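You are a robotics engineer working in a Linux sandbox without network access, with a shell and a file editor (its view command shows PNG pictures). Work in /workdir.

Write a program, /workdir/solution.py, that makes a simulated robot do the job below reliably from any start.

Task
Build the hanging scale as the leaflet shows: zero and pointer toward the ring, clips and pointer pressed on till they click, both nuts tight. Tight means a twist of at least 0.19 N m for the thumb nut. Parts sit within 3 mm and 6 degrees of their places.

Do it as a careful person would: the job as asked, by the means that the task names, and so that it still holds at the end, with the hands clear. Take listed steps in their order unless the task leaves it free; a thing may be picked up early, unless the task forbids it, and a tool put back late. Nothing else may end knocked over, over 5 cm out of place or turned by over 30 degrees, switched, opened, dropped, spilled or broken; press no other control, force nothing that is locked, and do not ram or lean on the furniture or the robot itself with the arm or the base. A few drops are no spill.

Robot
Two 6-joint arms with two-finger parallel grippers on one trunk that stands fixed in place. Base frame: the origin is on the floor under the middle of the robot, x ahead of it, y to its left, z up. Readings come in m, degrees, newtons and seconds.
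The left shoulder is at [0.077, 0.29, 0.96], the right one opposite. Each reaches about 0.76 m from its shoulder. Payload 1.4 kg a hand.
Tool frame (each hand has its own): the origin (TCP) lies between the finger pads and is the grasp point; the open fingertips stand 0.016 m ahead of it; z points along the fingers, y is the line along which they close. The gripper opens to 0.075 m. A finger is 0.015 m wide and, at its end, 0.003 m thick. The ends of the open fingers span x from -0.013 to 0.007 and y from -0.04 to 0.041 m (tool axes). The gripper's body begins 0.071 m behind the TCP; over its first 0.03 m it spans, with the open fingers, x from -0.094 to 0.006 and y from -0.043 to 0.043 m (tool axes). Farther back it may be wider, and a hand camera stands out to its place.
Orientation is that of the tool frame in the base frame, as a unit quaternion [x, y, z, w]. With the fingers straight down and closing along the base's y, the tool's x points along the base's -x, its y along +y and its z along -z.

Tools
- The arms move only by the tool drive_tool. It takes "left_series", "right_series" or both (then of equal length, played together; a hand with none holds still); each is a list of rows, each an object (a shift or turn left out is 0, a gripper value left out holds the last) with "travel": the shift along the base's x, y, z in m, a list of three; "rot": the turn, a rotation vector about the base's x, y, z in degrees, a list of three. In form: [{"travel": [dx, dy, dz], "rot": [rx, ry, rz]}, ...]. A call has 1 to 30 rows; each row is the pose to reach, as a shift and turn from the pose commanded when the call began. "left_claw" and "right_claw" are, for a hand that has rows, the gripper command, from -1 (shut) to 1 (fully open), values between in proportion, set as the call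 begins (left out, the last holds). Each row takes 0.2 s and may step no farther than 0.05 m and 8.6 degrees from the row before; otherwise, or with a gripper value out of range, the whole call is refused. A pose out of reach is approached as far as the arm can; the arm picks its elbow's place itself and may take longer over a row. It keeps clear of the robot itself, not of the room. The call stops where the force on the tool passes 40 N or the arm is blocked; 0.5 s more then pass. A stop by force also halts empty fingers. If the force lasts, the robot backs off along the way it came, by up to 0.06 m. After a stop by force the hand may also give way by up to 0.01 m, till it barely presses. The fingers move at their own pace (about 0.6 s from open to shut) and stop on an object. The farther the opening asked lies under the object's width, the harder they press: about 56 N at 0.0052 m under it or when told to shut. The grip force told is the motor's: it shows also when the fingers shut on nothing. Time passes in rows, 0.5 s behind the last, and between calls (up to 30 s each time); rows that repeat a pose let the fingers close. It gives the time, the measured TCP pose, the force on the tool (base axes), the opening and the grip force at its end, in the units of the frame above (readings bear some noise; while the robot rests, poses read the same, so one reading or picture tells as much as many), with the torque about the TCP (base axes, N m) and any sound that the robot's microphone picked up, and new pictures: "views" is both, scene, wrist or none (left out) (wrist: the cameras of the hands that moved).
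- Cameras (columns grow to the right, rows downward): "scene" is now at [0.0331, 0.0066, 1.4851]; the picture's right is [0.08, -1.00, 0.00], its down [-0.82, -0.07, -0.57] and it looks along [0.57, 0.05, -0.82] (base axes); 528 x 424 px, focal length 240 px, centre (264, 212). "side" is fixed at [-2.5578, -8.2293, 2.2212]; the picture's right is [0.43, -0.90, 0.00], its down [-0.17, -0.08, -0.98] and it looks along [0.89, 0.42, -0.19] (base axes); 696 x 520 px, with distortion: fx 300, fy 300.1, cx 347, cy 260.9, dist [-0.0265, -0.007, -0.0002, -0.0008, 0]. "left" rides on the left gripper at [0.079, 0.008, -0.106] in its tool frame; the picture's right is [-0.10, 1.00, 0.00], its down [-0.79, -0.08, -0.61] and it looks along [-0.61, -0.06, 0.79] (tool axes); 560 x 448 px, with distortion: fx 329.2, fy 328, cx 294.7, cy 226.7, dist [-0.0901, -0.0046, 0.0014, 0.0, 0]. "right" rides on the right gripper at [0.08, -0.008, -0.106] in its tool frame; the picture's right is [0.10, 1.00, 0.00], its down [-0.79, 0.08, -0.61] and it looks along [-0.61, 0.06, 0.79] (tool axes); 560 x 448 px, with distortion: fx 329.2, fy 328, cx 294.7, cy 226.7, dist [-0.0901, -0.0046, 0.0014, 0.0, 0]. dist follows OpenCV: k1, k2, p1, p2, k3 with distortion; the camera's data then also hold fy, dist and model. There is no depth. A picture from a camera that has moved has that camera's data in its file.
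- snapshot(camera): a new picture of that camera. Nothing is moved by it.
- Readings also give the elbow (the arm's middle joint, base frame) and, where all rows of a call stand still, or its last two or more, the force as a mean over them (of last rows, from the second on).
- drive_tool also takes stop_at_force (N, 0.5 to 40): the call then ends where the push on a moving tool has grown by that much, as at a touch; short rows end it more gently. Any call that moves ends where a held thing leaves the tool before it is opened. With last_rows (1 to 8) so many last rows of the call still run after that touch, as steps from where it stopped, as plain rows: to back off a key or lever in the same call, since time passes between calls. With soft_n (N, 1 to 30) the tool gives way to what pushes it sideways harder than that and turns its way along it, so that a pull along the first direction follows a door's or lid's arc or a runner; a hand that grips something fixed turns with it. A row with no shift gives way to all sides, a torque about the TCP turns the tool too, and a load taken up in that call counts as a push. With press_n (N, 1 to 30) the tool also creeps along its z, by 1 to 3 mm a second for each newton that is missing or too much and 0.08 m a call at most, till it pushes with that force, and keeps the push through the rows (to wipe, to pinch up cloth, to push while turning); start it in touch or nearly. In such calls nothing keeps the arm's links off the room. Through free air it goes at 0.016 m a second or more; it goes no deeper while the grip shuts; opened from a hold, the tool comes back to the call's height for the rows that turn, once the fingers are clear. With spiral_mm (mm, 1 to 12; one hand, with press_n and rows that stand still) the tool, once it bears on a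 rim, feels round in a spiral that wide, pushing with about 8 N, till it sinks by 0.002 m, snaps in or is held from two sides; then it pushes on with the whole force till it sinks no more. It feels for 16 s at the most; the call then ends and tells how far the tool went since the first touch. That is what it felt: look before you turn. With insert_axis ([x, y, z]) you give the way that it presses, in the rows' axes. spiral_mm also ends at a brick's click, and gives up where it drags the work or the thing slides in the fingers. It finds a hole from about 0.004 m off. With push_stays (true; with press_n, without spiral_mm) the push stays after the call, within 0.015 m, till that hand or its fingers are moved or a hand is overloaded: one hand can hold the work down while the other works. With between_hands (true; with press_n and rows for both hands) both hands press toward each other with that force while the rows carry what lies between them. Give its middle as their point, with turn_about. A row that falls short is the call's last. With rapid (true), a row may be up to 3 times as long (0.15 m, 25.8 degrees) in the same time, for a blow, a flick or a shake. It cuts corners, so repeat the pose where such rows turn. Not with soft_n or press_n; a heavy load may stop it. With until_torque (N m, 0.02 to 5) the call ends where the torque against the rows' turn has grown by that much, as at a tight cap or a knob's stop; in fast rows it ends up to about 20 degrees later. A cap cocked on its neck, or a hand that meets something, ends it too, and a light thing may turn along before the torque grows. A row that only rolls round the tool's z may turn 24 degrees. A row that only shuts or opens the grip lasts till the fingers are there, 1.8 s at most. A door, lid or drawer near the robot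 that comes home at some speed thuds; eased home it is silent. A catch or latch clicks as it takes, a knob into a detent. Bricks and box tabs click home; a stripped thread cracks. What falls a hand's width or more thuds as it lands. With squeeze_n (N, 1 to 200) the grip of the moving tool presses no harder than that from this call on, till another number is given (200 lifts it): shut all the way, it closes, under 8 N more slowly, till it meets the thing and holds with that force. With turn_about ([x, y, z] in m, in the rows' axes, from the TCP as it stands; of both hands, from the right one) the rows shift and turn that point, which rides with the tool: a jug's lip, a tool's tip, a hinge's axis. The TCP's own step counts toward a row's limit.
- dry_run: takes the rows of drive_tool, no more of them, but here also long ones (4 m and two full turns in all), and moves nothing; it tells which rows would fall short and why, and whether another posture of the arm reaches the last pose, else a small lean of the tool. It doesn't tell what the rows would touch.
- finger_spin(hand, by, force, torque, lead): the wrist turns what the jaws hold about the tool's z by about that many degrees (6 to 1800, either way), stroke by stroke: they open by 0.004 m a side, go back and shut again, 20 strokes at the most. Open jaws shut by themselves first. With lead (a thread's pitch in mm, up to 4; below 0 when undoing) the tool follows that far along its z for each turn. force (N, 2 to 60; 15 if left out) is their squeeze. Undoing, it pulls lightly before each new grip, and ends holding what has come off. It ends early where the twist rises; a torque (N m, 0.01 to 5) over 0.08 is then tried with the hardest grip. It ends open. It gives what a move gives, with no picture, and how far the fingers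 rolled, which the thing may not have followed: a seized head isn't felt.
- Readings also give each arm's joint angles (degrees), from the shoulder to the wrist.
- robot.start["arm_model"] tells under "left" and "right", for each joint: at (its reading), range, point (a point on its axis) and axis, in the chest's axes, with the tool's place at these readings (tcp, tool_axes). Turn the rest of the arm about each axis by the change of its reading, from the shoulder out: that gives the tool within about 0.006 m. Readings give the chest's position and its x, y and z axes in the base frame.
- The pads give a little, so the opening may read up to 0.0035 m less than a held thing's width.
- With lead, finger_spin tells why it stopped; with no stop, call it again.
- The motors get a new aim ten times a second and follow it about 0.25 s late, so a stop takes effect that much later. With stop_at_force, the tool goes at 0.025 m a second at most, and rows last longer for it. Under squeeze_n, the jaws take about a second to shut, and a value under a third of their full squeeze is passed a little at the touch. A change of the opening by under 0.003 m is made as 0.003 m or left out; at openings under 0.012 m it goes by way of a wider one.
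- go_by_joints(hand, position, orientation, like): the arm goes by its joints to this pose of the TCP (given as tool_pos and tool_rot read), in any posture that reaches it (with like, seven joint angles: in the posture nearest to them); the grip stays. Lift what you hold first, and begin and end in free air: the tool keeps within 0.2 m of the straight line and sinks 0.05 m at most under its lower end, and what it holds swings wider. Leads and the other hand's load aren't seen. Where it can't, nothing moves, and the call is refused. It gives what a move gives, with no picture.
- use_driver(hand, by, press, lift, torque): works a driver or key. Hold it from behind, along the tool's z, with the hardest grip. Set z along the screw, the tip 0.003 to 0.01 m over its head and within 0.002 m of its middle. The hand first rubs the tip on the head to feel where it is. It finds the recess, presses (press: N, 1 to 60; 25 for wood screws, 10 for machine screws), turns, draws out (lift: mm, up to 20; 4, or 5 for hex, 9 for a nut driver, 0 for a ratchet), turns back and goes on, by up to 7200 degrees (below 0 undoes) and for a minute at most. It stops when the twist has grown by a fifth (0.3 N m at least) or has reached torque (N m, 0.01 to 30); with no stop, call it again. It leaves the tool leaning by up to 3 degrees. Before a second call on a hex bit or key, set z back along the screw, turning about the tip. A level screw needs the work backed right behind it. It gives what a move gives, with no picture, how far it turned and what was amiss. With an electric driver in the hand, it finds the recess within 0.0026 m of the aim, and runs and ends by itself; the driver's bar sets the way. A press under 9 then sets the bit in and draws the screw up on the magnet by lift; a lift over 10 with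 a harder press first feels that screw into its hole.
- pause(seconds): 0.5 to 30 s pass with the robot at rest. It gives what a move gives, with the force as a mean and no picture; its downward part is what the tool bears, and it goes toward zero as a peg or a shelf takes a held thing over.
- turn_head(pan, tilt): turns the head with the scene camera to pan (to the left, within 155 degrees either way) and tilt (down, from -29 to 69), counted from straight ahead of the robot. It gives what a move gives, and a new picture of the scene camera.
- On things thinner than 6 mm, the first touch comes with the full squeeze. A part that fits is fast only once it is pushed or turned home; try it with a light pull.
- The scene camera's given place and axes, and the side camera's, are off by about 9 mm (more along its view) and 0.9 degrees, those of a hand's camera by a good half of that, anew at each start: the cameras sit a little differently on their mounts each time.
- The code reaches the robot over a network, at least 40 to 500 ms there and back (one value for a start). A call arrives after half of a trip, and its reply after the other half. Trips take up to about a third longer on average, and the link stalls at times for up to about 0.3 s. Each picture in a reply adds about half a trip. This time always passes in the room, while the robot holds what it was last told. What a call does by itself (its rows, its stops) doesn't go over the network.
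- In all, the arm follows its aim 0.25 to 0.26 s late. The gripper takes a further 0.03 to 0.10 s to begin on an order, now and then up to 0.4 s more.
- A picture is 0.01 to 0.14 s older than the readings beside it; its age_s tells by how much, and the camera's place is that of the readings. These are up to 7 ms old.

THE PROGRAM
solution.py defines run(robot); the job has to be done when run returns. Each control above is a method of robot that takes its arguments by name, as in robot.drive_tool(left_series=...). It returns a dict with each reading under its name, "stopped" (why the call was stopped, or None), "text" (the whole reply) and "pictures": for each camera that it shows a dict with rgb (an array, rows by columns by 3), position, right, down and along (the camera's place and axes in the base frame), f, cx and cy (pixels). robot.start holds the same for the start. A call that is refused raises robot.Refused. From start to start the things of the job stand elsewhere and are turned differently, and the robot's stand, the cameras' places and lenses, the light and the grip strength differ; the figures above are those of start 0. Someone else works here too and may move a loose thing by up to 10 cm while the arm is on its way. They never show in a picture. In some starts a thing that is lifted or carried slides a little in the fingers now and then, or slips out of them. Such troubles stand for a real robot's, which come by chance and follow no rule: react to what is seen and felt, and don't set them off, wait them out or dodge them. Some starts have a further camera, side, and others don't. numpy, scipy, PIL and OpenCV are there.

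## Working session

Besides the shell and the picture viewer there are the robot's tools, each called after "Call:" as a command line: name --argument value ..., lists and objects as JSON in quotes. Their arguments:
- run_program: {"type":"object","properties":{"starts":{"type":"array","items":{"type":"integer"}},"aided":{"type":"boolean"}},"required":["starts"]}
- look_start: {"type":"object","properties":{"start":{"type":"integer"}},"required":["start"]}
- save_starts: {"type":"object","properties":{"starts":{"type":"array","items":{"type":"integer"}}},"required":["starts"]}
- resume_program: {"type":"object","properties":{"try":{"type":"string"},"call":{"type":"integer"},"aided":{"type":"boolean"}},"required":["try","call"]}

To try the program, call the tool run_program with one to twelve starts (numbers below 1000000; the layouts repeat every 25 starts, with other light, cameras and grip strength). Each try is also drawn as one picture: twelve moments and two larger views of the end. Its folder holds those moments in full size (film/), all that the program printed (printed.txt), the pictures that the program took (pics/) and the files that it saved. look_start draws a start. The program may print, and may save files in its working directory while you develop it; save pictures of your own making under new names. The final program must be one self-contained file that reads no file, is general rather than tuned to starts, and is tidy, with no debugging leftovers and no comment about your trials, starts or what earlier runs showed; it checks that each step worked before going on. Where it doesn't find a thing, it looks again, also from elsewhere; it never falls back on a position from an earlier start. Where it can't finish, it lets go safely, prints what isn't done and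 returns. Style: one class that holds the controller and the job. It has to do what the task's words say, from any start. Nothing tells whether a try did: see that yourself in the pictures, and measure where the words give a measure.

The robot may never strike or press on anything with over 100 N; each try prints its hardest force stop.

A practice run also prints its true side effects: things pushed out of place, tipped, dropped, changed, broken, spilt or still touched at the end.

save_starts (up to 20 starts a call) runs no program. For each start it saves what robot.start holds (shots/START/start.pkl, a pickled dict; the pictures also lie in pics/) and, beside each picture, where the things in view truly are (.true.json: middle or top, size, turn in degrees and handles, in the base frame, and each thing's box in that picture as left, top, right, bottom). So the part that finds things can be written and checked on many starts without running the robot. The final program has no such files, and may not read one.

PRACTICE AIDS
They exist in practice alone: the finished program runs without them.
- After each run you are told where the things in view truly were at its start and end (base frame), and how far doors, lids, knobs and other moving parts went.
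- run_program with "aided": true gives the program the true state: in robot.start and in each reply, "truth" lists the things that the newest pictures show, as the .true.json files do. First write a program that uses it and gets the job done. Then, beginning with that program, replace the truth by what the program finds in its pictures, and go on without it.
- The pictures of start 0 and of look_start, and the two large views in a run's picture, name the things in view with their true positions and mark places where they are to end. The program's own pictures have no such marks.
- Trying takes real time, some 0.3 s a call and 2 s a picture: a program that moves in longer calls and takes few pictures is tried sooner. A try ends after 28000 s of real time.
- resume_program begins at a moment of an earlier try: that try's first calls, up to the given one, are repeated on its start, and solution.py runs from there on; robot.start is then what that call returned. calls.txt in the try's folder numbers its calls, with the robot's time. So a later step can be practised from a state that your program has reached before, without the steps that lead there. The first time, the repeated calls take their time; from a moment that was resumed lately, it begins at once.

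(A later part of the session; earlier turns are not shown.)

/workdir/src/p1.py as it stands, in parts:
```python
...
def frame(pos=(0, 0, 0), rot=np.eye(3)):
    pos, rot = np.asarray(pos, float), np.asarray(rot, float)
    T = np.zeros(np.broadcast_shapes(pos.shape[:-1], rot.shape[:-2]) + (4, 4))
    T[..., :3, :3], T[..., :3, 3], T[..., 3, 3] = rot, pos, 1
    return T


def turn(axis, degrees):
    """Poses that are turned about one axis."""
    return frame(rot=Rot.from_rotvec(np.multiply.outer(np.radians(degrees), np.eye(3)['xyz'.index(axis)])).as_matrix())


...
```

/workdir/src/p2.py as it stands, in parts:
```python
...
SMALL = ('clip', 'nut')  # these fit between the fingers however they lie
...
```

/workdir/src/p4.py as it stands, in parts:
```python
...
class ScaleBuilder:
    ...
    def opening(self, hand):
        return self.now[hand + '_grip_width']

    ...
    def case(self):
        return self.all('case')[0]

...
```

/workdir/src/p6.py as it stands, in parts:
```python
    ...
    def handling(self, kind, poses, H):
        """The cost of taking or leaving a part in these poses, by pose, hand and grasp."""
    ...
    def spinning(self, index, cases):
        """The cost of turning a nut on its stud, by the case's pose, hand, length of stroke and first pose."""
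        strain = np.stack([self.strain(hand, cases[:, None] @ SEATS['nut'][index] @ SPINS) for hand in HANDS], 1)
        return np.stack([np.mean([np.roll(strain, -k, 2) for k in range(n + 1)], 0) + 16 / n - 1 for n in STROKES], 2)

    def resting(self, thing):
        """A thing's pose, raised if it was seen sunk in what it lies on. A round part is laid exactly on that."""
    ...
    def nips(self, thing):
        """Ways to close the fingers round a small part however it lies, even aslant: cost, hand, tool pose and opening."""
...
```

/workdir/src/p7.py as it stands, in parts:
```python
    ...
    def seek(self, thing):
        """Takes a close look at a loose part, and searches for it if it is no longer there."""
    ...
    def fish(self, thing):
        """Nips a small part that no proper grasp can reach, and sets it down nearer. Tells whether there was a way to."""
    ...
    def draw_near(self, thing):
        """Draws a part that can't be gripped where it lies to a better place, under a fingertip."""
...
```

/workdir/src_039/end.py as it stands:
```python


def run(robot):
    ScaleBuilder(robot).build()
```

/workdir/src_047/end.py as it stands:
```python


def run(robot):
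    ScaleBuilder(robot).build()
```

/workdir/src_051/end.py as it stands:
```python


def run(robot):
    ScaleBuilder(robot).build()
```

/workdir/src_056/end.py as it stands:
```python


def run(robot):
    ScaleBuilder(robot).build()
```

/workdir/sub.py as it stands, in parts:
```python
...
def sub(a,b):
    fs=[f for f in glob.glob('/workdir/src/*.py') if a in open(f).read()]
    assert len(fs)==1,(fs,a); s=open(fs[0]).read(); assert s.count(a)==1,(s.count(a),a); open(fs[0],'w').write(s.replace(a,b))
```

```bash
cd /workdir && cat src/p4.py; cat build.py; cat src/dbg.py
```

```text
# ---------------------------------------------------------------- the robot and its job

SIGHT = np.array([-np.sin(19 * DEG), 0, np.cos(19 * DEG)])  # from a hand's camera, clear of the fingertips
LOOKS = np.array([turn('z', way) @ turn('y', -pitch) @ DOWN @ turn('z', roll)
                  for way in range(-90, 91, 15) for pitch in range(-20, 51, 10) for roll in (-50, -25, 0, 25, 50)])
PRODS = np.array([turn('z', way) @ turn('y', -pitch) @ DOWN @ turn('z', roll) for way in range(-45, 46, 15)
                  for pitch in (0, 15, 30, 40, 44, 47, 50, 53, 56, 60) for roll in range(-90, 91, 15)])
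STIFFNESS = np.array([255, 255, 255, 14, 14, 10])  # of the joints, in N m a radian
JOINT_DOUBT = np.array([0.6, 0.6, 0.6, 3.5, 2, 3]) * DEG
CHAIN = np.eye(6) + np.pad(np.tril(np.ones((3, 3)), -1), (1, 2))  # a link's pitch takes in the errors of those before it
AHEAD = frame((0.33, 0, 0.05)) @ DOWN  # from an arm's root: about here its readings tell the tool's place best
SHUT, SPARE = 4 * MM, 11 * MM  # the opening for looking, and how much wider than a part the fingers come down
GAZE = unit(np.array([-0.079, 0, 0.116]))  # from a hand's camera to its fingertips
GRIP, WIDE = 19 * MM, 44 * MM  # how high over a nut's seat the fingertips turn it, and their opening between strokes
SPINS = frame(GRIP * UP) @ turn('z', np.arange(0, -360, -7.5)) @ DOWN @ frame(-TIP)  # tool poses on a nut, clockwise
STROKES = (16, 12, 8, 6)  # how many of them a stroke may go through
PITCH, THREAD = 1 * MM, 5.8 * MM
SNUG, TIGHT = 0.2, 0.32  # N m; a nut needs 0.19
SKEW = {'hook bar': 1.3, 'hanger': 1.3, 'dial': 2.5, 'pointer': 2.5}  # degrees past which a part is turned true again
ASKEW = 25 * DEG  # a part that is turned farther than this from what was planned is planned for anew
DEPTH = 4 * MM  # how far a held part may lie behind or before where its size in the picture puts it
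SAG = 4 * DEG  # a cover that droops farther than this is not held firmly
PROBES = np.mgrid[-16:17, -16:17, :1].reshape(3, -1).T * MM / 4  # where a pin may be, from where it was seen
STOPOVER, CLEARING = 4, 3  # the costs of putting a part down on the way, and of moving one out of the way
CHART = MAP_CORNER + CELL * np.stack(np.meshgrid(*[np.arange(1.5, n, 4) for n in MAP_SIZE], indexing='ij'), -1)


class Mishap(Exception):
    """A step went wrong in a way that another try may mend."""


class ScaleBuilder:
    def __init__(self, robot):
        self.robot, self.now, self.heard = robot, robot.start, ''
        self.given_root, self.root, self.given_mount, self.mount, self.finger_fit, self.offsets = {}, {}, {}, {}, {}, {}
        for hand in HANDS:
            joints = robot.start['arm_model'][hand]['point']
            self.root[hand] = self.given_root[hand] = np.array([*joints[0][:2], joints[1][2]]) + robot.start['chest position']
            self.mount[hand] = self.given_mount[hand] = inv(self.read(hand)) @ make_view(robot.start['pictures'][hand])['read']
            self.offsets[hand] = np.zeros(6)
        self.bench = 0.74  # a bench's usual height, till it is measured
        self.things, self.marks, self.sightings, self.views, self.site, self.kept = [], [], [], [], None, []
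        self.edge, self.tall, self.home = np.float32(CHART[[0, 0, -1, -1], [0, -1, -1, 0]]), np.zeros(MAP_SIZE, bool), None
        self.top, self.unseen = np.ones((2, *CHART.shape[:2]), bool)
        self.counts = {material: np.zeros(CHART.shape[:2]) for material in ('bench', 'wood', 'paper')}
        self.grasps, self.seats = {kind: make_grasps(kind) for kind in PINCHES}, {}

    # ------------------------------------------------------------ where things are

    def read(self, hand):
        return frame(self.now[hand + '_tool_pos'], Rot.from_quat(self.now[hand + '_tool_rot']).as_matrix())

    def opening(self, hand):
        return self.now[hand + '_grip_width']

    def angles(self, hand, reading):
        return arm_angles(self.given_root[hand], reading)[0]

    def corrected(self, hand, reading):
        return arm_pose(self.root[hand], self.angles(hand, reading) + self.offsets[hand])

    def as_read(self, hand, T):
        return arm_pose(self.given_root[hand], arm_angles(self.root[hand], T)[0] - self.offsets[hand])

    def tool(self, hand):
        return self.corrected(hand, self.read(hand))

    def add(self, kind, T):
        self.things.append(dict(kind=kind, T=T, hand=None, hold=None, seat=None, misses=0, drawn=[], felt=False))
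        return self.things[-1]

    def all(self, kind):
        return [thing for thing in self.things if thing['kind'] == kind]

    @property
    def case(self):
        return self.all('case')[0]

    def loose(self):
        return [thing for thing in self.things if thing['kind'] in SEATS and thing['seat'] is None]

    def forget(self, thing):
        self.things = [t for t in self.things if t is not thing]

    def pose(self, thing):
        if thing['hand']:
            return self.tool(thing['hand']) @ thing['hold']
        return thing['T'] if thing['seat'] is None else self.pose(self.case) @ thing['seat']

    def carried(self, thing):
        return thing['hand'] or thing['seat'] is not None and self.case['hand']

    def terrain(self, without=(), caution=1):
        """The heights of all that stands on the bench; with caution, also of what may stand there."""
        standing = [t for t in self.things if not self.carried(t)
                    and not any(t is w or w['kind'] == 'case' and t['seat'] is not None for w in without)]
        unknown = max([0] + [POINTS[kind][:, 2].max() + 0.008 for kind, n in KIT.items() if len(self.all(kind)) < n])
        H = height_map([(SHAPES[t['kind']], self.pose(t)) for t in standing], self.bench + caution * unknown)
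        H[self.tall] = self.bench + caution * 0.25
        return H

    # ------------------------------------------------------------ moving

    def call(self, name, **arguments):
        self.now = getattr(self.robot, name)(**arguments)
        self.heard += ''.join(line for line in self.now['text'].splitlines() if line.startswith('heard'))
        return self.now

    def strain(self, hand, T):
        """How awkward tool poses are for an arm; inf where it can't take them."""
        q, stretch = arm_angles(self.root[hand], T)
        way, upper, fore, pitch, swing, roll = np.moveaxis(np.degrees(q - self.offsets[hand]), -1, 0)
        wrist, roll = np.abs(fore - pitch - 13.8), np.abs(roll)
        can = (stretch < 0.513) & (upper - fore > 14) & (upper - fore < 145) & (wrist < 85) & (roll < 115)
        ahead = (T[..., 0, :3] @ BULK.T).min(-1) + T[..., 0, 3]  # of the robot's own body
        can &= (np.abs(swing) < 75) & (np.abs(way) < 95) & (ahead > 0.183)
        excess = (stretch - 0.45) / 0.04, (roll - 95) / 18, (wrist - 72) / 12, (0.25 - stretch) / 0.05, (0.205 - ahead) / 0.015
        cost = sum(np.maximum(x, 0) ** 2 for x in excess)
        return np.where(can, cost, np.inf)

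    def within_reach(self, hand, T):
        """Poses drawn in toward the shoulder as far as the elbow needs."""
        q = arm_angles(self.root[hand], T)[0]
        lack = np.maximum(14 * DEG - (q[..., 1] - q[..., 2]), 0) / 2
        q[..., 1] += lack
        q[..., 2] -= lack
        return arm_pose(self.root[hand], q)

    def drive(self, hand, path, opening=None, **options):
        """Leads the tool through true poses. Tells whether it went on to the end."""
        goals = np.array([self.read(hand), *self.as_read(hand, np.array(path))])
        if opening is not None:
            options[hand + '_claw'] = float(np.clip(opening / 0.0375 - 1, -1, 1))
        for i in range(1, len(goals), 30):
            steps = gap(goals[i - 1], goals[i:i + 30])
            rows = [dict(travel=s[:3].tolist(), rot=np.degrees(s[3:]).tolist()) for s in steps]
            if self.call('drive_tool', **{hand + '_series': rows}, **options)['stopped']:
                return False
        return True

    def bear(self, hand, path, point, force):
        """Leads the tool along a path while a point of it pushes with a force. The soft joints get the lead that this takes."""
        q = arm_angles(self.root[hand], np.array([path[0]] * 6 + list(path) + [path[-1]] * 4))[0]
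        places = (arm_pose(self.root[hand], q[:, None] + 1e-4 * np.c_[np.zeros(6), CHAIN].T) @ np.r_[point, 1])[..., :3]
        lead = (places[:, 1:] - places[:, :1]) / 1e-4 @ force / STIFFNESS @ CHAIN.T
        share = np.r_[np.arange(1, 7) / 6, np.ones(len(path)), np.arange(3, -1, -1) / 4]
        self.drive(hand, arm_pose(self.root[hand], q + share[:, None] * lead))

    def straight(self, start, goal, step=0.025):
        x = gap(start, goal)
        n = int(max(length(x[:3]) / step, length(x[3:]) / (5 * DEG))) + 1
        x = np.outer(np.arange(1, n + 1) / n, x)
        return frame(start[:3, 3] + x[:, :3], Rot.from_rotvec(x[:, 3:]).as_matrix() @ start[:3, :3])

    def swing(self, hand, start, goal, step):
        """A path on which all joints turn evenly."""
        a, b = arm_angles(self.root[hand], np.array([start, goal]))[0]
        fine = arm_pose(self.root[hand], np.linspace(a, b, 41))
        x = gap(fine[:-1], fine[1:])
        rows = np.r_[0, np.cumsum(np.maximum(length(x[:, :3]) / step, length(x[:, 3:]) / (6.5 * DEG)))]
        u = np.interp(np.linspace(0, rows[-1], int(rows[-1]) + 2), rows, np.linspace(0, 1, 41))
        return arm_pose(self.root[hand], a + u[:, None] * (b - a))

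    def slide_to(self, hand, goal, step=0.025, **options):
        return self.drive(hand, self.within_reach(hand, self.straight(self.tool(hand), goal, step)), **options)

    def settle(self, hand, goal, close=0.5 * MM, tries=4):
        """Goes straight to a pose, and corrects till the readings agree."""
        for _ in range(tries):
            x = gap(self.tool(hand), goal)
            if length(x[:2]) < close and abs(x[2]) < 1.5 * close and length(x[3:]) < close / 0.06:
                break
            if not self.slide_to(hand, goal):
                raise Mishap('the hand met something, or lost its load')

    def load(self, hand):
        """Points of what a hand carries, in its tool's frame; lowered by as much as they may droop."""
        tool = self.tool(hand)
        loads = [carry(self.pose(t), FLESH[t['kind']]) for t in self.things if self.carried(t) == hand]
        return [carry(inv(tool), p - np.outer(0.1 * length(p[:, :2] - tool[:2, 3]), UP)) for p in loads]

    def travel(self, hand, goal, opening=None):
        """Goes to a pose through free air: up as far as needed, over, and down."""
        H, start, load = cv2.dilate(self.terrain(), disc(8)), self.tool(hand), self.load(hand)
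        points = np.vstack([gripper_points(w) for w in {self.opening(hand), opening or self.opening(hand)}] + load)
        step = 0.022 if load else 0.035
        for level in min(start[2, 3], goal[2, 3]) + np.arange(0, 0.2, 0.012):
            a, b = [raised(T, max(0, level - T[2, 3])) for T in (start, goal)]
            over = self.swing(hand, *self.within_reach(hand, np.array([a, b])), step)
            if clearance(H, self.swing(hand, over[0], over[-1], 0.008), points).min() > 0.014:
                break
        up = self.straight(start, a, step) if a[2, 3] > start[2, 3] + MM else over[:0]
        down = [b, *self.straight(b, goal, step)] if b[2, 3] > goal[2, 3] + MM else []
        if not self.drive(hand, self.within_reach(hand, np.array([*up, *over, *down, goal])), opening):
            self.slide_to(hand, raised(self.tool(hand), 0.03))
            raise Mishap('the arm met something on its way, or lost its load')

    def park(self, hand, lift=0):
        side = np.sign(self.root[hand][1])
        rest = frame(self.root[hand] + (0.17, side * 0.13, lift)) @ turn('z', side * 35) @ DOWN
        if length(gap(self.tool(hand), rest)[:3]) > 0.025:
            self.travel(hand, rest)

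    def make_way(self, hand):
        self.park(HANDS[1 - HANDS.index(hand)])

    # ------------------------------------------------------------ looking

    def look(self, hand):
        """A view from a hand's camera, or from the head's if there is no hand."""
        view = make_view(self.robot.snapshot(camera=hand or 'scene')['pictures'][hand or 'scene'])
        view.update(hand=hand)
        if hand:
            view.update(fingers=finger_solids(hand, self.opening(hand)), reading=view['read'] @ inv(self.given_mount[hand]))
        return view

    def camera(self, view):
        return self.corrected(view['hand'], view['reading']) @ self.mount[view['hand']] if view['hand'] else view['read']

    def scenery(self, view, without=()):
        """All that a view may show, as solids with their poses in the camera's frame. The fingers come first."""
        to_camera = inv(self.camera(view))
        scene = [(view['fingers'], inv(self.mount[view['hand']]))] if view['hand'] else []
        return scene + [(SHAPES[t['kind']], to_camera @ self.pose(t)) for t in self.things if not any(t is w for w in without)]

    def see(self, view, thing, errors, search=0, guess=None, near=None):
        """Fits a thing, or what is near a point of it, to a view; errors is what doubt() takes. Finds a pose in the base frame."""
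        kind, C, T = thing['kind'], self.camera(view), self.pose(thing) if guess is None else guess
        seated = [t for t in self.things if t['seat'] is not None] if kind == 'case' else []
        solids = SHAPES[kind] + [s for t in seated for s in moved(SHAPES[t['kind']], t['seat'])]
        others = self.scenery(view, [thing] + seated)
        if near is not None:
            others.append(([s for s in solids if length(s['centre'] - near) > 0.035], inv(C) @ T))
            solids = [s for s in solids if length(s['centre'] - near) <= 0.035]
        found = fit(view, solids, inv(C) @ T, doubt(T, *errors), others, (8, 5, 3, 2) if search > 10 else (4, 3, 2), search)
        headed = HEADINGS[kind](view, found['T']) if kind == 'clip' or kind in HEADINGS and errors[3] >= 2 else None
        if headed is not None and headed is not found['T']:
            found = fit(view, solids, headed, doubt(T, 1, errors[1] / 2, errors[2] / 2, 2), others, (4, 3, 2))
        return dict(found, seen=found['T'], T=C @ found['T'], headed=headed is not None)

    def vantages(self, hand, target, distance):
        """Tool poses from which a hand's camera sees a point, and their costs."""
        tools = self.facing(hand, target) @ LOOKS
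        tools[:, :3, 3] = target - tools[:, :3, :3] @ (self.mount[hand][:3, 3] + distance * SIGHT)
        cost = self.strain(hand, tools) + 6 * (1 + (tools[:, :3, :3] @ SIGHT)[:, 2])
        tools, cost = tools[np.isfinite(cost)], cost[np.isfinite(cost)]
        free = clearance(cv2.dilate(self.terrain(), disc(12)), tools, gripper_points(SHUT)) > 0.02
        return tools[free], cost[free]

    def look_at(self, hand, target, distance, unlike=(), novelty=1.5):
        """A view of a point with shut fingers, from a posture unlike those of the given views; None if there is none."""
        tools, cost = self.vantages(hand, np.array(target), distance)
        if not len(tools):
            return None
        earlier = [self.angles(hand, view['reading']) for view in unlike if view['hand'] == hand]
        if earlier:
            q = arm_angles(self.root[hand], tools)[0]
            cost = cost - novelty * length((q[:, None] - earlier) * (2, 2, 2, 2, 2, 1)).min(1)
        self.make_way(hand)
        self.travel(hand, tools[cost.argmin()], SHUT)
        return self.look(hand)

    # ------------------------------------------------------------ learning the errors of the arms and cameras

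    def find_fingers(self, view):
        """Tells from the open fingers how a hand's camera truly sits."""
        hand = view['hand']
        given = self.given_mount[hand]
        A = np.kron(np.eye(2), given[:3, :3])
        A[:3, 3:] = np.cross(given[:3, 3], given[:3, :3].T).T
        spread = A @ np.diag(np.square([0.004, 0.004, 0.005, 0.006, 0.006, 0.006])) @ A.T
        found = max((fit(view, view['fingers'], inv(given), spread, (), (10, 6, 4, 3, 2), 40, frame(UP * z) @ inv(given))
                     for z in (-0.008, 0, 0.008)), key=lambda found: found['share'])
        if found['share'] > 0.65:
            self.finger_fit[hand], self.mount[hand] = found, inv(found['T'])
        return hand in self.finger_fit

    def mark_case(self, height):
        """Begins to use the case, where it stands this high over the bench, as a mark to measure the arms by."""
        self.marks.append(dict(height=height, place=np.r_[self.case['T'][:2, 3], heading(self.case['T']) * DEG]))

    def note_case(self, view, found):
        noise = 4 * found['cov'] + doubt(found['T'], 0.8, 0.8, 0.2, 0.2)
        self.sightings.append(dict(hand=view['hand'], q=self.angles(view['hand'], view['reading']), seen=found['seen'],
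                                   weight=np.linalg.inv(np.linalg.cholesky(noise)), mark=len(self.marks) - 1))

    def calibrate(self):
        """Finds the errors of the arms and cameras, the bench's height and the marks that agree with all sightings."""
        side, mark, q, seen, weight = [np.array([HANDS.index(s[k]) if k == 'hand' else s[k] for s in self.sightings])
                                       for k in ('hand', 'mark', 'q', 'seen', 'weight')]
        given, places = np.array([self.given_root[h] for h in HANDS]), np.array([m['place'] for m in self.marks])
        fingers = np.array([self.finger_fit[h]['T'] for h in HANDS])
        slack = np.array([np.linalg.cholesky(2 * self.finger_fit[h]['cov']) for h in HANDS])
        heights, ahead = np.array([m['height'] for m in self.marks]), arm_angles(np.zeros(3), AHEAD)[0]

        def unpack(x):
            arms, place = x[:30].reshape(2, 15), places + x[31:].reshape(-1, 3) * (0.01, 0.01, 0.05)
            offsets, bench = (arms[:, :6] * JOINT_DOUBT) @ CHAIN.T, self.bench + 0.01 * x[30]
            roots = given + AHEAD[:3, 3] - arm_pose(np.zeros(3), ahead + offsets)[:, :3, 3] + 3 * MM * arms[:, 6:9]
            mounts = inv(fingers @ twist((slack @ arms[:, 9:, None])[..., 0]))
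            marks = frame(np.c_[place[:, :2], bench + heights]) @ turn('z', np.degrees(place[:, 2]))
            return offsets, roots, mounts, bench, place, marks

        def misses(x):
            offsets, roots, mounts, _, _, marks = unpack(x)
            miss = untwist(inv(arm_pose(roots[side], q + offsets[side]) @ mounts[side] @ seen) @ marks[mark])
            miss = (weight @ miss[..., None])[..., 0]
            return np.r_[(miss / (1 + (miss ** 2).mean(1, keepdims=True) / 3) ** 0.4).ravel(), x[:30], x[30:] / 10]

        *arms, self.bench, place, marks = unpack(least_squares(misses, np.zeros(31 + places.size), max_nfev=25).x)
        self.offsets, self.root, self.mount = [dict(zip(HANDS, x)) for x in arms]
        self.case['T'] = marks[-1]
        for m, p in zip(self.marks, place):
            m['place'] = p
import sys,glob,os
# build.py [experiment file [run_folder:call]] -> solution.py
os.chdir('/workdir')
parts=sorted(glob.glob('src/p*.py'))+(['src/dbg.py',sys.argv[1]] if sys.argv[1:] else ['src/end.py'])
text=''.join(open(f).read() for f in parts)
if sys.argv[1:]:
    ck=None
    if sys.argv[2:]:
        ck=[]
        for a in sys.argv[2:]:
            run,n=a.split(':'); c=glob.glob(f'/workdir/runs/{run}*/ck_{n}.pkl'); assert len(c)==1,c; ck+=c
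    text+='\nRESUME=%r\n'%ck
compile(text,'solution.py','exec'); open('solution.py','w').write(text)

import pickle, time, traceback, os
np.set_printoptions(precision=1, suppress=True, linewidth=220)
LOG = open('log.txt', 'w')
def log(*a): print(*a, file=LOG, flush=True)
NAMES={'scale case':'case','ring hanger':'hanger','hook bar':'hook bar','coil spring':'spring','brass pinion':'pinion','bearing bridge':'bridge','push clip':'clip','thumb nut':'nut','scale pointer':'pointer','scale dial':'dial','glazed cover':'cover'}
MID={'case':(0,0,33),'hanger':(0,40.5,8),'hook bar':(0,-11.5,8.5),'spring':(0,0,6.5),'pinion':(0,0,30),'bridge':(0,0,3),'clip':(0,0,6),'nut':(0,0,16.5),'pointer':(0,21,6),'dial':(0,0,5.5),'cover':(0,0,15)}
def true_pose(t): return frame(t['centre'])@turn('z',t['yaw'])@frame(-np.array(MID[NAMES[t['name']]])*MM)
def mmdeg(x): return x*np.r_[[1e3]*3,[1/DEG]*3]
def brief(T): return '%s h%.1f t%.1f'%(T[:3,3]*1e3,heading(T),np.degrees(np.arccos(np.clip(T[2,2],-1,1))))
class Counter:
    def __init__(c,robot,n): c.robot,c.n,c.start,c.last,c.Refused=robot,n,robot.start,None,robot.Refused
    def __getattr__(c,name):
        def f(**k):
            c.n+=1; c.last=getattr(c.robot,name)(**k); return c.last
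        return f
class Dev(ScaleBuilder):
    tag=''; verbose=False; keep=True
    def __init__(s,robot,resume=None):
        s.shots=[]; s.t0=time.process_time()
        if resume:
            d=min((pickle.load(open(r,'rb')) for r in resume),key=lambda d:sum(length(np.subtract(d['state']['now'][h+'_tool_pos'],robot.start[h+'_tool_pos'])) for h in HANDS)); s.__dict__.update(d['state']); s.robot=Counter(robot,d['n'])
            if 'v2' not in d['state']:
                s.bench+=.0011; s.case['T']=raised(s.case['T'],.0011)
                for t in s.things:
                    if t['seat'] is not None: t['seat']=raised(t['seat'],-.0011)
            s.v2=1; s.heard=''; s.kept=[]
            for t in s.things: t.setdefault('drawn',[]); t.setdefault('felt',False); t.setdefault('depth',0)
            s.grasps,s.seats,s.views={kind: make_grasps(kind) for kind in PINCHES},{},[]
        else: super().__init__(Counter(robot,0)); s.v2=1
    def checkpoint(s,name):
        if not s.keep: return
        st={k:v for k,v in s.__dict__.items() if k not in('robot','grasps','seats','views','shots','t0','verbose','keep','route','fetch')}
        st['now']={k:v for k,v in s.now.items() if k!='pictures'}; st['counts']={k:v.astype(np.float32) for k,v in st['counts'].items()}
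        pickle.dump(dict(state=st,n=s.robot.n),open('ck_%d.pkl'%s.robot.n,'wb')); log('CHECKPOINT',name,s.robot.n,'t=%.0f'%s.now['clock'])
    def look(s,hand):
        v=super().look(hand); v['n']=s.robot.n; tr=s.robot.last.get('truth')
        s.shots.append(dict(n=v['n'],hand=hand,opening=hand and s.opening(hand),truth=tr,tag=s.tag,camera=s.camera(v),mount=hand and s.mount[hand],reading=v.get('reading'),
                            poses=[(t['kind'],s.pose(t),t['hand'],t['seat'] is not None) for t in s.things],fits=[]))
        return v
    def see(s,view,thing,*a,**k):
        f=super().see(view,thing,*a,**k)
        if 'T' in thing:
            log('  see #%d'%view['n'],(view['hand'] or 'h')[0],thing['kind'],round(f['share'],2),f['count'],mmdeg(gap(s.pose(thing),f['T'])))
            if s.shots and s.shots[-1]['n']==view['n']: s.shots[-1]['fits'].append((thing['kind'],f['T'],f['share']))
        return f
    def call(s,name,**k):
        r=super().call(name,**k)
        if r['stopped']: log('  STOP',s.robot.n,name,r['stopped'])
        if s.verbose or name!='drive_tool' or any(x in k for x in('press_n','stop_at_force','until_torque')):
            h=k.get('hand') or ('left' if 'left_series' in k else 'right')
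            log('  call',s.robot.n,name,{a:b for a,b in k.items() if 'series' not in a and a!='insert_axis'},h[0],s.tool(h)[:3,3]*1e3,'F',np.array(r[h+'_ft_force']),'w %.1f'%(1e3*s.opening(h)),r[h+'_finger_force'],s.extra(r))
        elif s.extra(r): log('  note',s.robot.n,s.extra(r))
        return r
    def extra(s,r):
        keys=('stops so far','mean force','joints allow','clock','_tool_','_ft_force','_wrist_torque','_grip_width','_finger_force','_joint angles','_elbow','chest ','head pan')
        return ' | '.join(l for l in r['text'].split('\n') if l.strip() and not any(k in l.split(':')[0] for k in keys))[:400]
    def rel(s,kind,seat=None):
        tr=[t for t in (s.shots[-1]['truth'] or []) if t['name'] in NAMES]
        c=[true_pose(t) for t in tr if NAMES[t['name']]=='case']; p=[true_pose(t) for t in tr if NAMES[t['name']]==kind]
        if not c or not p: return 'n/a'
        seat=SEATS[kind][0] if seat is None else seat
        x=min((mmdeg(gap(seat,inv(c[0])@T)) for T in p),key=lambda x:length(x[:3]))
        if kind in TWO_WAYS: x[5]=(x[5]+90)%180-90
        x[5]*=kind not in ROUND; return np.r_[x[[0,1,2,5]],min([t for t in tr if NAMES[t['name']]==kind],key=lambda t:length((inv(c[0])@true_pose(t))[:3,3]-seat[:3,3]))['tilt']]
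    def add(s,kind,T):
        if T is not None: log('add',kind,brief(T@frame(MIDDLE[kind])),'#%d'%s.robot.n)
        return super().add(kind,T)
    def face_case(s,v): r=super().face_case(v); log('votes',r)
    def save(s): pickle.dump(s.shots,open('shots.pkl','wb'))
    def mem(s): import resource; return resource.getrusage(0).ru_maxrss//1024
say=print
def print(*a,**k): log(*a) if 'file' not in k else say(*a,**k)
def run(robot):
    s=Dev(robot,RESUME)
    try: experiment(s)
    except Exception as e: log(traceback.format_exc()); say('ERR',repr(e)[:200])
    say(len(s.shots),'views, clock',round(s.now['clock']),'calls',s.robot.n,'cpu',round(time.process_time()-s.t0),'MB',s.mem()); s.save()
def traced(name,show):
    def f(s,*a,**k):
        log('>',name,*show(s,*a,**k),'[call %d]'%s.robot.n); s.tag=name; t=time.process_time()
        r=getattr(ScaleBuilder,name)(s,*a,**k)
        if name=='route': log('<route %.1f'%r[0],r[1],r[2],'tilt %.0f'%slant(r[3]@s.grasps[a[0]['kind']]['tool'][r[2]],UP),'from',brief(r[3]),'to',None if r[4] is None else brief(r[4]),'cpu %.1f'%(time.process_time()-t))
        elif name=='work_spot': log('<spot',brief(r))
        elif name=='lower': log('<left %.1f'%(r*1e3),'Fz',s.now[a[0]+'_ft_force'][2])
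        elif name=='grip': log('<w %.1f'%(1e3*s.opening(a[0])))
        elif name in('take','fit_part','insert'): log('<',name,r)
        return r
    setattr(Dev,name,f)
for n in('seek','take','put','draw_near','route'): traced(n,lambda s,t,*a,**k:(t['kind'],))
for n in('work_spot','move_case','empty_hands','seek_case','draw_back'): traced(n,lambda s,*a,**k:())
def quiet(name,show):
    def f(s,*a,**k):
        r=getattr(ScaleBuilder,name)(s,*a,**k); log('  '+name,show(s,r,*a)); return r
    setattr(Dev,name,f)
quiet('lower',lambda s,r,h,*a:'left %.1f Fz %.1f'%(r*1e3,s.now[h+'_ft_force'][2]))
quiet('grip',lambda s,r,h,*a:'w %.1f'%(1e3*s.opening(h)))
for n in('fit_part','tighten'): traced(n,lambda s,*a,**k:a)
for n in('insert','straighten','gauge','cap'): traced(n,lambda s,t,*a,**k:(t['kind'],))
quiet('offset',lambda s,r,t,seat,*a:'#%d %s true %s'%(s.robot.n,mmdeg(r*1)@np.kron(np.eye(2),s.case['T'][:3,:3]),s.rel(t['kind'],seat)))
def _settle(s,hand,goal,*a,**k):
    n=s.robot.n; ScaleBuilder.settle(s,hand,goal,*a,**k)
    if s.tag=='insert' and s.loud: log('  settle',s.robot.n-n,mmdeg(gap(goal,s.tool(hand)))[:3]@s.case['T'][:3,:3])
Dev.settle=_settle; Dev.loud=False

def _release(s,thing,seat,*a):
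    try: r=ScaleBuilder.release(s,thing,seat,*a)
    finally: log('RELEASE',thing['kind'],'#%d'%s.robot.n,'est',None if thing['seat'] is None else mmdeg(gap(seat,thing['seat']))[[0,1,5]],'true',s.rel(thing['kind'],seat))
    return r
Dev.release=_release
def _persist(s,step,*a):
    try: ScaleBuilder.persist(s,step,*a)
    except Exception: log(traceback.format_exc()); raise
    s.checkpoint('%s %s'%(s.tag,a if len(a)!=1 else ''))
Dev.persist=_persist
def _survey(s): ScaleBuilder.survey(s); s.checkpoint('survey')
Dev.survey=_survey

def _bear(s,hand,path,point,force):
    ScaleBuilder.bear(s,hand,path,point,force); log('  bear',s.robot.n,force,'moved',mmdeg(gap(path[-1],s.tool(hand))),'F',np.array(s.now[hand+'_ft_force']),s.heard[-20:])
Dev.bear=_bear
def final(s):
    v=s.glance(middle('case',s.case['T']),0.33); s.park('left'); s.park('right')
    if v: log('FINAL',' | '.join('%s %s'%(k,s.rel(k,SEATS[k][i])) for k,i in ORDER))
```

```bash
cd /workdir && cat sub.py && cat > e.py <<'EOF'
from sub import sub
sub('''        cost = cost[best] + (self.handling('case', self.resting(self.case)[None], H) + self.handling('case', spots[best], H)).min((1, 2))
''','''        cost = cost[best] + (self.handling('case', self.resting(self.case)[None], H) + self.handling('case', spots[best], H)).min((1, 2))
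        for (kind, seat), push in product(steps, turn('z', [0, 90, 180, 270])[:, :3, 0] * 0.01):  # the case may get pushed a little
            if kind == 'nut':
                cost += 2 * np.isinf(self.spinning(seat, frame(push) @ spots[best]).min((1, 2, 3)))
''')
sub('''        cost = self.spinning(index, self.case['T'][None])[0]
''','''        cost = np.minimum(*self.spinning(index, np.array([self.case['T'], self.site])) + np.reshape((0, 5), (2, 1, 1, 1)))
''')
sub('''    def nips(self, thing):
        """Ways to close the fingers round a small part however it lies, even aslant: cost, hand, tool pose and opening."""''',
'''    def nips(self, thing, most):
        """Ways to close the fingers round a small part however it lies: cost, hand, tool pose and opening.

        One fingertip may be higher than the other by at most that share of the part's height."""''')
sub("np.where(aslant < 0.82, 12","np.where(aslant < most, 12")
sub("    def fish(self, thing):","    def fish(self, thing, most):")
sub("sorted(self.nips(thing), key","sorted(self.nips(thing, most), key")
sub('''        """Draws a part that can't be gripped where it lies to a better place, under a fingertip."""''',
'''        """Draws a part that can't be gripped where it lies to a better place, under a fingertip. Tells whether there was a way to."""''')
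sub('''            raise RuntimeError(f'the {kind} is out of reach')
        far =''','''            return False
        far =''')
sub('''            thing['drawn'].append(first[:3, 3])
        self.seek(thing)
''','''            thing['drawn'].append(first[:3, 3])
        self.seek(thing)
        return True
''')
sub('''                if thing['kind'] not in SMALL or not self.fish(thing):
                    self.draw_near(thing)
                continue
''','''                small = thing['kind'] in SMALL
                if not (small and self.fish(thing, 0.45) or self.draw_near(thing) or small and self.fish(thing, 0.82)):
                    self.seek(thing)
                continue
''')
EOF
python e.py; cat exp/fish.py exp/full.py exp/rest.py; cat t17.py; cat off.py
```

```text
import glob
def sub(a,b):
    fs=[f for f in glob.glob('/workdir/src/*.py') if a in open(f).read()]
    assert len(fs)==1,(fs,a); s=open(fs[0]).read(); assert s.count(a)==1,(s.count(a),a); open(fs[0],'w').write(s.replace(a,b))
def experiment(s):
    kind='clip' if max(t['T'][0,3] for t in s.all('clip'))>.7 else 'nut'
    t=max(s.all(kind),key=lambda t:t['T'][0,3]); s.verbose=False
    s.seek(t); s.draw_near(t)
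for n in('fish',): traced(n,lambda s,t,*a,**k:(t['kind'],))
def _lower(s,hand,goal,beyond):
    r=ScaleBuilder.lower(s,hand,goal,beyond); s.look(hand)
    log('lower #%d'%s.robot.n,brief(goal),'stretch',1e3*arm_angles(s.root[hand],np.array([goal,s.tool(hand)]))[1],mmdeg(gap(goal,s.tool(hand))),s.now[hand+'_joint angles'],[l for l in s.now['text'].split('\n') if 'allow' in l]); return r
Dev.lower=_lower
def _grip(s,hand,w):
    ScaleBuilder.grip(s,hand,w); s.look(hand); log('grip #%d %.1f'%(s.robot.n,1e3*s.opening(hand)))
Dev.grip=_grip
def experiment(s): s.build(); final(s)
def experiment(s):
    if s.site is None: s.persist(s.move_case,ORDER)
    for k,i in ORDER[:STOP]:
        t=s.fitted(k,i)
        if not t or k=='nut' and t['seat'][2,3]>.059: s.persist(s.do_step,k,i)
    if STOP==13: final(s)
STOP=13
exec(open('off.py').read())
for n in (137,672):
    s=restore('056_start128',n)
    print(brief(s.case['T']),brief(s.site))
    for i in (0,1):
        for nm,T in (('case',s.case['T']),('site',s.site)):
            c=s.spinning(i,T[None])[0]; print(i,nm,c.min((1,2)),c.min(2).round(1), (T@SEATS['nut'][i])[:3,3]*1e3)
import os,glob,json,sys
_cwd=os.getcwd()
exec(''.join(open(f).read() for f in sorted(glob.glob('/workdir/src/p*.py')))+open('/workdir/src/dbg.py').read().replace("open('log.txt', 'w')","sys.stdout"))
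def unpack(v):
    v=dict(v); rgb=cv2.imdecode(v['rgb'],-1); R=v['read']
    w=make_view(dict(f=v['K'][0,0],fy=v['K'][1,1],cx=v['K'][0,2],cy=v['K'][1,2],dist=v['dist'],rgb=rgb,position=R[:3,3],right=R[:3,0],down=R[:3,1],along=R[:3,2]))
    return dict(v,**w,fingers=v['hand'] and finger_solids(v['hand'],v['opening']))
_G={}
def blank(cls=None):
    s=object.__new__(cls or ScaleBuilder)
    if not _G: _G.update({k:make_grasps(k) for k in PINCHES})
    s.grasps=_G; s.seats={}; s.kept=[]; s.views=[]; s.edge=np.float32(CHART[[0,0,-1,-1],[0,-1,-1,0]]); s.tall=np.zeros(MAP_SIZE,bool); s.top,s.unseen=np.ones((2,*CHART.shape[:2]),bool); s.counts={m:np.zeros(CHART.shape[:2]) for m in('bench','wood','paper')}; return s
def survey(run,views=True):
    d=pickle.load(open(f'/workdir/runs/{run}/survey.pkl','rb')); s=blank(); s.__dict__.update(d['state'])
    if 'given_root' not in d['state']:
        s.given_root=dict(s.root)
        if s.sightings: s.calibrate(); s.calibrate()
    if views: s.views=[dict(unpack(v),n=i) for i,v in enumerate(d['views'])]
    return s
def truth(start):
    out=[]
    for f in glob.glob(f'/workdir/shots/{start%25}/pics/*.true.json')+glob.glob(f'/workdir/extra/{start%25}.json'):
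        d=json.load(open(f))
        for t in d['things'] if isinstance(d,dict) else d:
            if not any(u['name']==t['name'] and u['centre']==t['centre'] for u in out): out.append(t)
    return out
def draw(s,v,items,scale=1,gamma=1.4,centre=None,half=None,size=None):
    """items: (kind or solids, world pose)"""
    im=(255*(v['rgb'][...,::-1]/255.)**(1/gamma)).astype(np.uint8); Ci=inv(v['camera'] if 'camera' in v else s.camera(v)); pts=[]
    items=[(SHAPES[k] if isinstance(k,str) else k,Ci@T) for k,T in items]
    for k,(solids,T) in enumerate(items):
        e=edges(v,solids,T,[it for j,it in enumerate(items) if j!=k]+[(v['fingers'],inv(s.mount[v['hand']]))],2.)
        pts.append(project(v,carry(T,e['P'])) if e else np.zeros((0,2)))
    x0=y0=0
    if size:
        if centre is None:
            p=pts[0] if len(pts[0]) else np.array([[0,0],[560,448]]); centre=(p.max(0)+p.min(0))/2; half=half or int((p.max(0)-p.min(0)).max()/2+15)
        x0,y0=int(centre[0])-half,int(centre[1])-half
        im=cv2.copyMakeBorder(im,400,400,400,400,0)[y0+400:y0+400+2*half,x0+400:x0+400+2*half]; scale=size/(2*half)
        im=cv2.resize(im,(size,size),interpolation=cv2.INTER_CUBIC)
    else: im=cv2.resize(im,None,fx=scale,fy=scale,interpolation=cv2.INTER_CUBIC if scale>=1 else cv2.INTER_AREA)
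    for k,uv in enumerate(pts):
        for u in ((uv-(x0,y0)+0.5)*scale-0.5).round().astype(int):
            if 0<=u[0]<im.shape[1] and 0<=u[1]<im.shape[0]: im[u[1],u[0]]=[(0,255,255),(255,0,255),(0,0,255),(255,255,0)][min(k,1+k%3)]
    return im[::-1,::-1].copy()
def sheet(ims,cols,out='/workdir/v/a.png'):
    ims=list(ims)
    while len(ims)%cols: ims.append(ims[0]*0)
    cv2.imwrite(out,np.vstack([np.hstack(ims[i:i+cols]) for i in range(0,len(ims),cols)]))
def ortho(s,v,z,x0,x1,y0,y1,res,T=np.eye(4)):
    xs=np.arange(x1,x0,-res); ys=np.arange(y1,y0,-res); X,Y=np.meshgrid(xs,ys,indexing='ij')
    p=carry(inv(s.camera(v))@T,np.stack([X,Y,0*X+z],-1)); im=sample(v['rgb'],project(v,p))*inside(v,p,0)[...,None]
    im=(255*(im[...,::-1]/255.)**(1/1.4)).astype(np.uint8).copy(); return im
def gridlines(im,x0,x1,y0,y1,res,step):
    for x in np.arange(np.ceil(x0/step)*step,x1,step):
        i=int(round((x1-x)/res)); im[min(i,len(im)-1),::3]=255; cv2.putText(im,'%d'%round(x*1e3),(0,i),0,.35,(0,255,255))
    for y in np.arange(np.ceil(y0/step)*step,y1,step):
        j=int(round((y1-y)/res)); im[::3,min(j,im.shape[1]-1)]=255; cv2.putText(im,'%d'%round(y*1e3),(j,10),0,.35,(0,255,255))
    return im
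def mapimg(s,scale=.4):
    H=height_map([(SHAPES[t['kind']],s.pose(t)) for t in s.things],s.bench); im=np.stack([np.clip((H-s.bench)*3000+(H>s.bench+1e-4)*90,0,255)]*3,-1).astype(np.uint8)
    up=lambda m,k: cv2.resize(np.uint8(m)*k,MAP_SIZE[::-1],interpolation=cv2.INTER_NEAREST)
    im[...,1]|=up(s.counts['bench']>.5,60); im[...,2]|=up(s.counts['paper']>.5+s.counts['bench'],100); im[...,0]|=np.uint8(s.tall)*150
    cv2.polylines(im,[((s.edge[:,0]-MAP_CORNER)/CELL)[:,::-1].astype(np.int32)],True,(0,255,255),2)
    return cv2.resize(im[250:,:][::-1,::-1],None,fx=scale,fy=scale,interpolation=cv2.INTER_AREA)

EXTRA={4:(.70,.04),7:(.569,.222),18:(.65,.235)}
def synth(start):
    """planner state from the truth"""
    s=survey('016_start0',False); TT=truth(start); s.things=[]; s.bench=.74
    for h in HANDS: s.root[h]=s.given_root[h]; s.offsets[h]=np.zeros(6)
    pin=[t for t in TT if t['name']=='brass pinion'][0]['centre']; C=frame((pin[0]+.105,pin[1]-.195,.758))@turn('z',-90)
    s.add('case',C); s.add('cradle',raised(C,-.018)); s.add('board',frame((-.135,.303,-.018))@C); s.home=C
    for t in TT:
        k=NAMES.get(t['name'])
        if k and k!='case':
            T=true_pose(t)
            if k=='nut' and t['centre'][2]<.763: T=frame(t['centre'])@turn('z',t['yaw']-90)@turn('x',90)@frame((0,0,-.0165))
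            if k not in('bridge','nut','pinion') and T[2,3]<.744: T[2,3]=.74
            s.add(k,T)
    if start%25 in EXTRA and len(s.all('clip'))<2: s.add('clip',frame((*EXTRA[start%25],.74)))
    s.top=(CHART[...,0]>C[0,3]-.245)&(CHART[...,0]<C[0,3]+.55)&(np.abs(CHART[...,1]-C[1,3])<.72)
    X,Y=np.meshgrid(np.arange(MAP_SIZE[0])*CELL+MAP_CORNER[0],np.arange(MAP_SIZE[1])*CELL+MAP_CORNER[1],indexing='ij')
    s.tall=(X>C[0,3]+.24)&(np.abs(Y-C[1,3]+.05)<.2); s.edge=cv2.convexHull(np.float32(CHART[s.top])); s.counts={'bench':s.top*1.,'wood':s.top*0.,'paper':s.top*0.}
    return s
def restore(run,n,cls=None):
    d=pickle.load(open(glob.glob(f'/workdir/runs/{run}*/ck_{n}.pkl')[0],'rb')); s=blank(cls); s.__dict__.update(d['state']); return s
```

```bash
cd /workdir && sed -i 's/s.seek(t); s.draw_near(t)/s.seek(t); log(s.fish(t,0.45))/' exp/fish.py && python build.py exp/fish.py 056_start142:135
```

```text
(no output)
```

Call:
resume_program --try "runs/056_start142" --call 135 --aided true

```text
start 142: the program ran to its end; ended at 346 s after 28 calls; force stops 0; side effects: none; picture: runs/062_start142/film.png
truly, at the start (base frame, m): ring hanger middle [0.409, -0.204, 0.748], turned 131.0 degrees; hook bar middle [0.576, -0.144, 0.748], turned -77.0 degrees; coil spring middle [0.44, -0.021, 0.746], turned 108.0 degrees; coil spring middle [0.455, 0.105, 0.746], turned -138.0 degrees; brass pinion middle [0.47, 0.295, 0.778], turned -90.0 degrees; bearing bridge middle [0.468, 0.44, 0.76], turned -91.0 degrees; scale dial middle [0.64, -0.345, 0.745], turned 121.0 degrees; glazed cover middle [0.672, 0.464, 0.755], turned -176.0 degrees; scale pointer middle [0.502, -0.283, 0.746], turned -5.0 degrees; push clip middle [0.428, 0.393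, 0.754], turned -13.0 degrees; thumb nut middle [0.66, 0.325, 0.753], turned 78.0 degrees; push clip middle [0.353, 0.383, 0.746], turned -123.0 degrees; thumb nut middle [0.417, 0.35, 0.764], turned -90.0 degrees; scale case middle [0.575, 0.1, 0.791], turned -90.0 degrees
truly, at the end (base frame, m): ring hanger middle [0.409, -0.204, 0.748], turned 131.0 degrees; hook bar middle [0.576, -0.144, 0.748], turned -77.0 degrees; coil spring middle [0.38, -0.347, 0.746], turned 0.0 degrees; coil spring middle [0.455, 0.105, 0.746], turned -138.0 degrees; brass pinion middle [0.47, 0.295, 0.778], turned -90.0 degrees; bearing bridge middle [0.468, 0.44, 0.76], turned -91.0 degrees; scale dial middle [0.64, -0.345, 0.745], turned 121.0 degrees; glazed cover middle [0.672, 0.464, 0.755], turned -176.0 degrees; scale pointer middle [0.502, -0.283, 0.746], turned -5.0 degrees; thumb nut middle [0.367, 0.568, 0.753], turned 123.0 degrees; push clip middle [0.353, 0.383, 0.746], turned -123.0 degrees; thumb nut middle [0.417, 0.35, 0.764], turned -90.0 degrees
9 views, clock 346 calls 163 cpu 4 MB 152
```

```bash
cd /workdir && rm -rf src_063 && cp -r src src_063 && python build.py exp/full.py
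```

```text
(no output)
```

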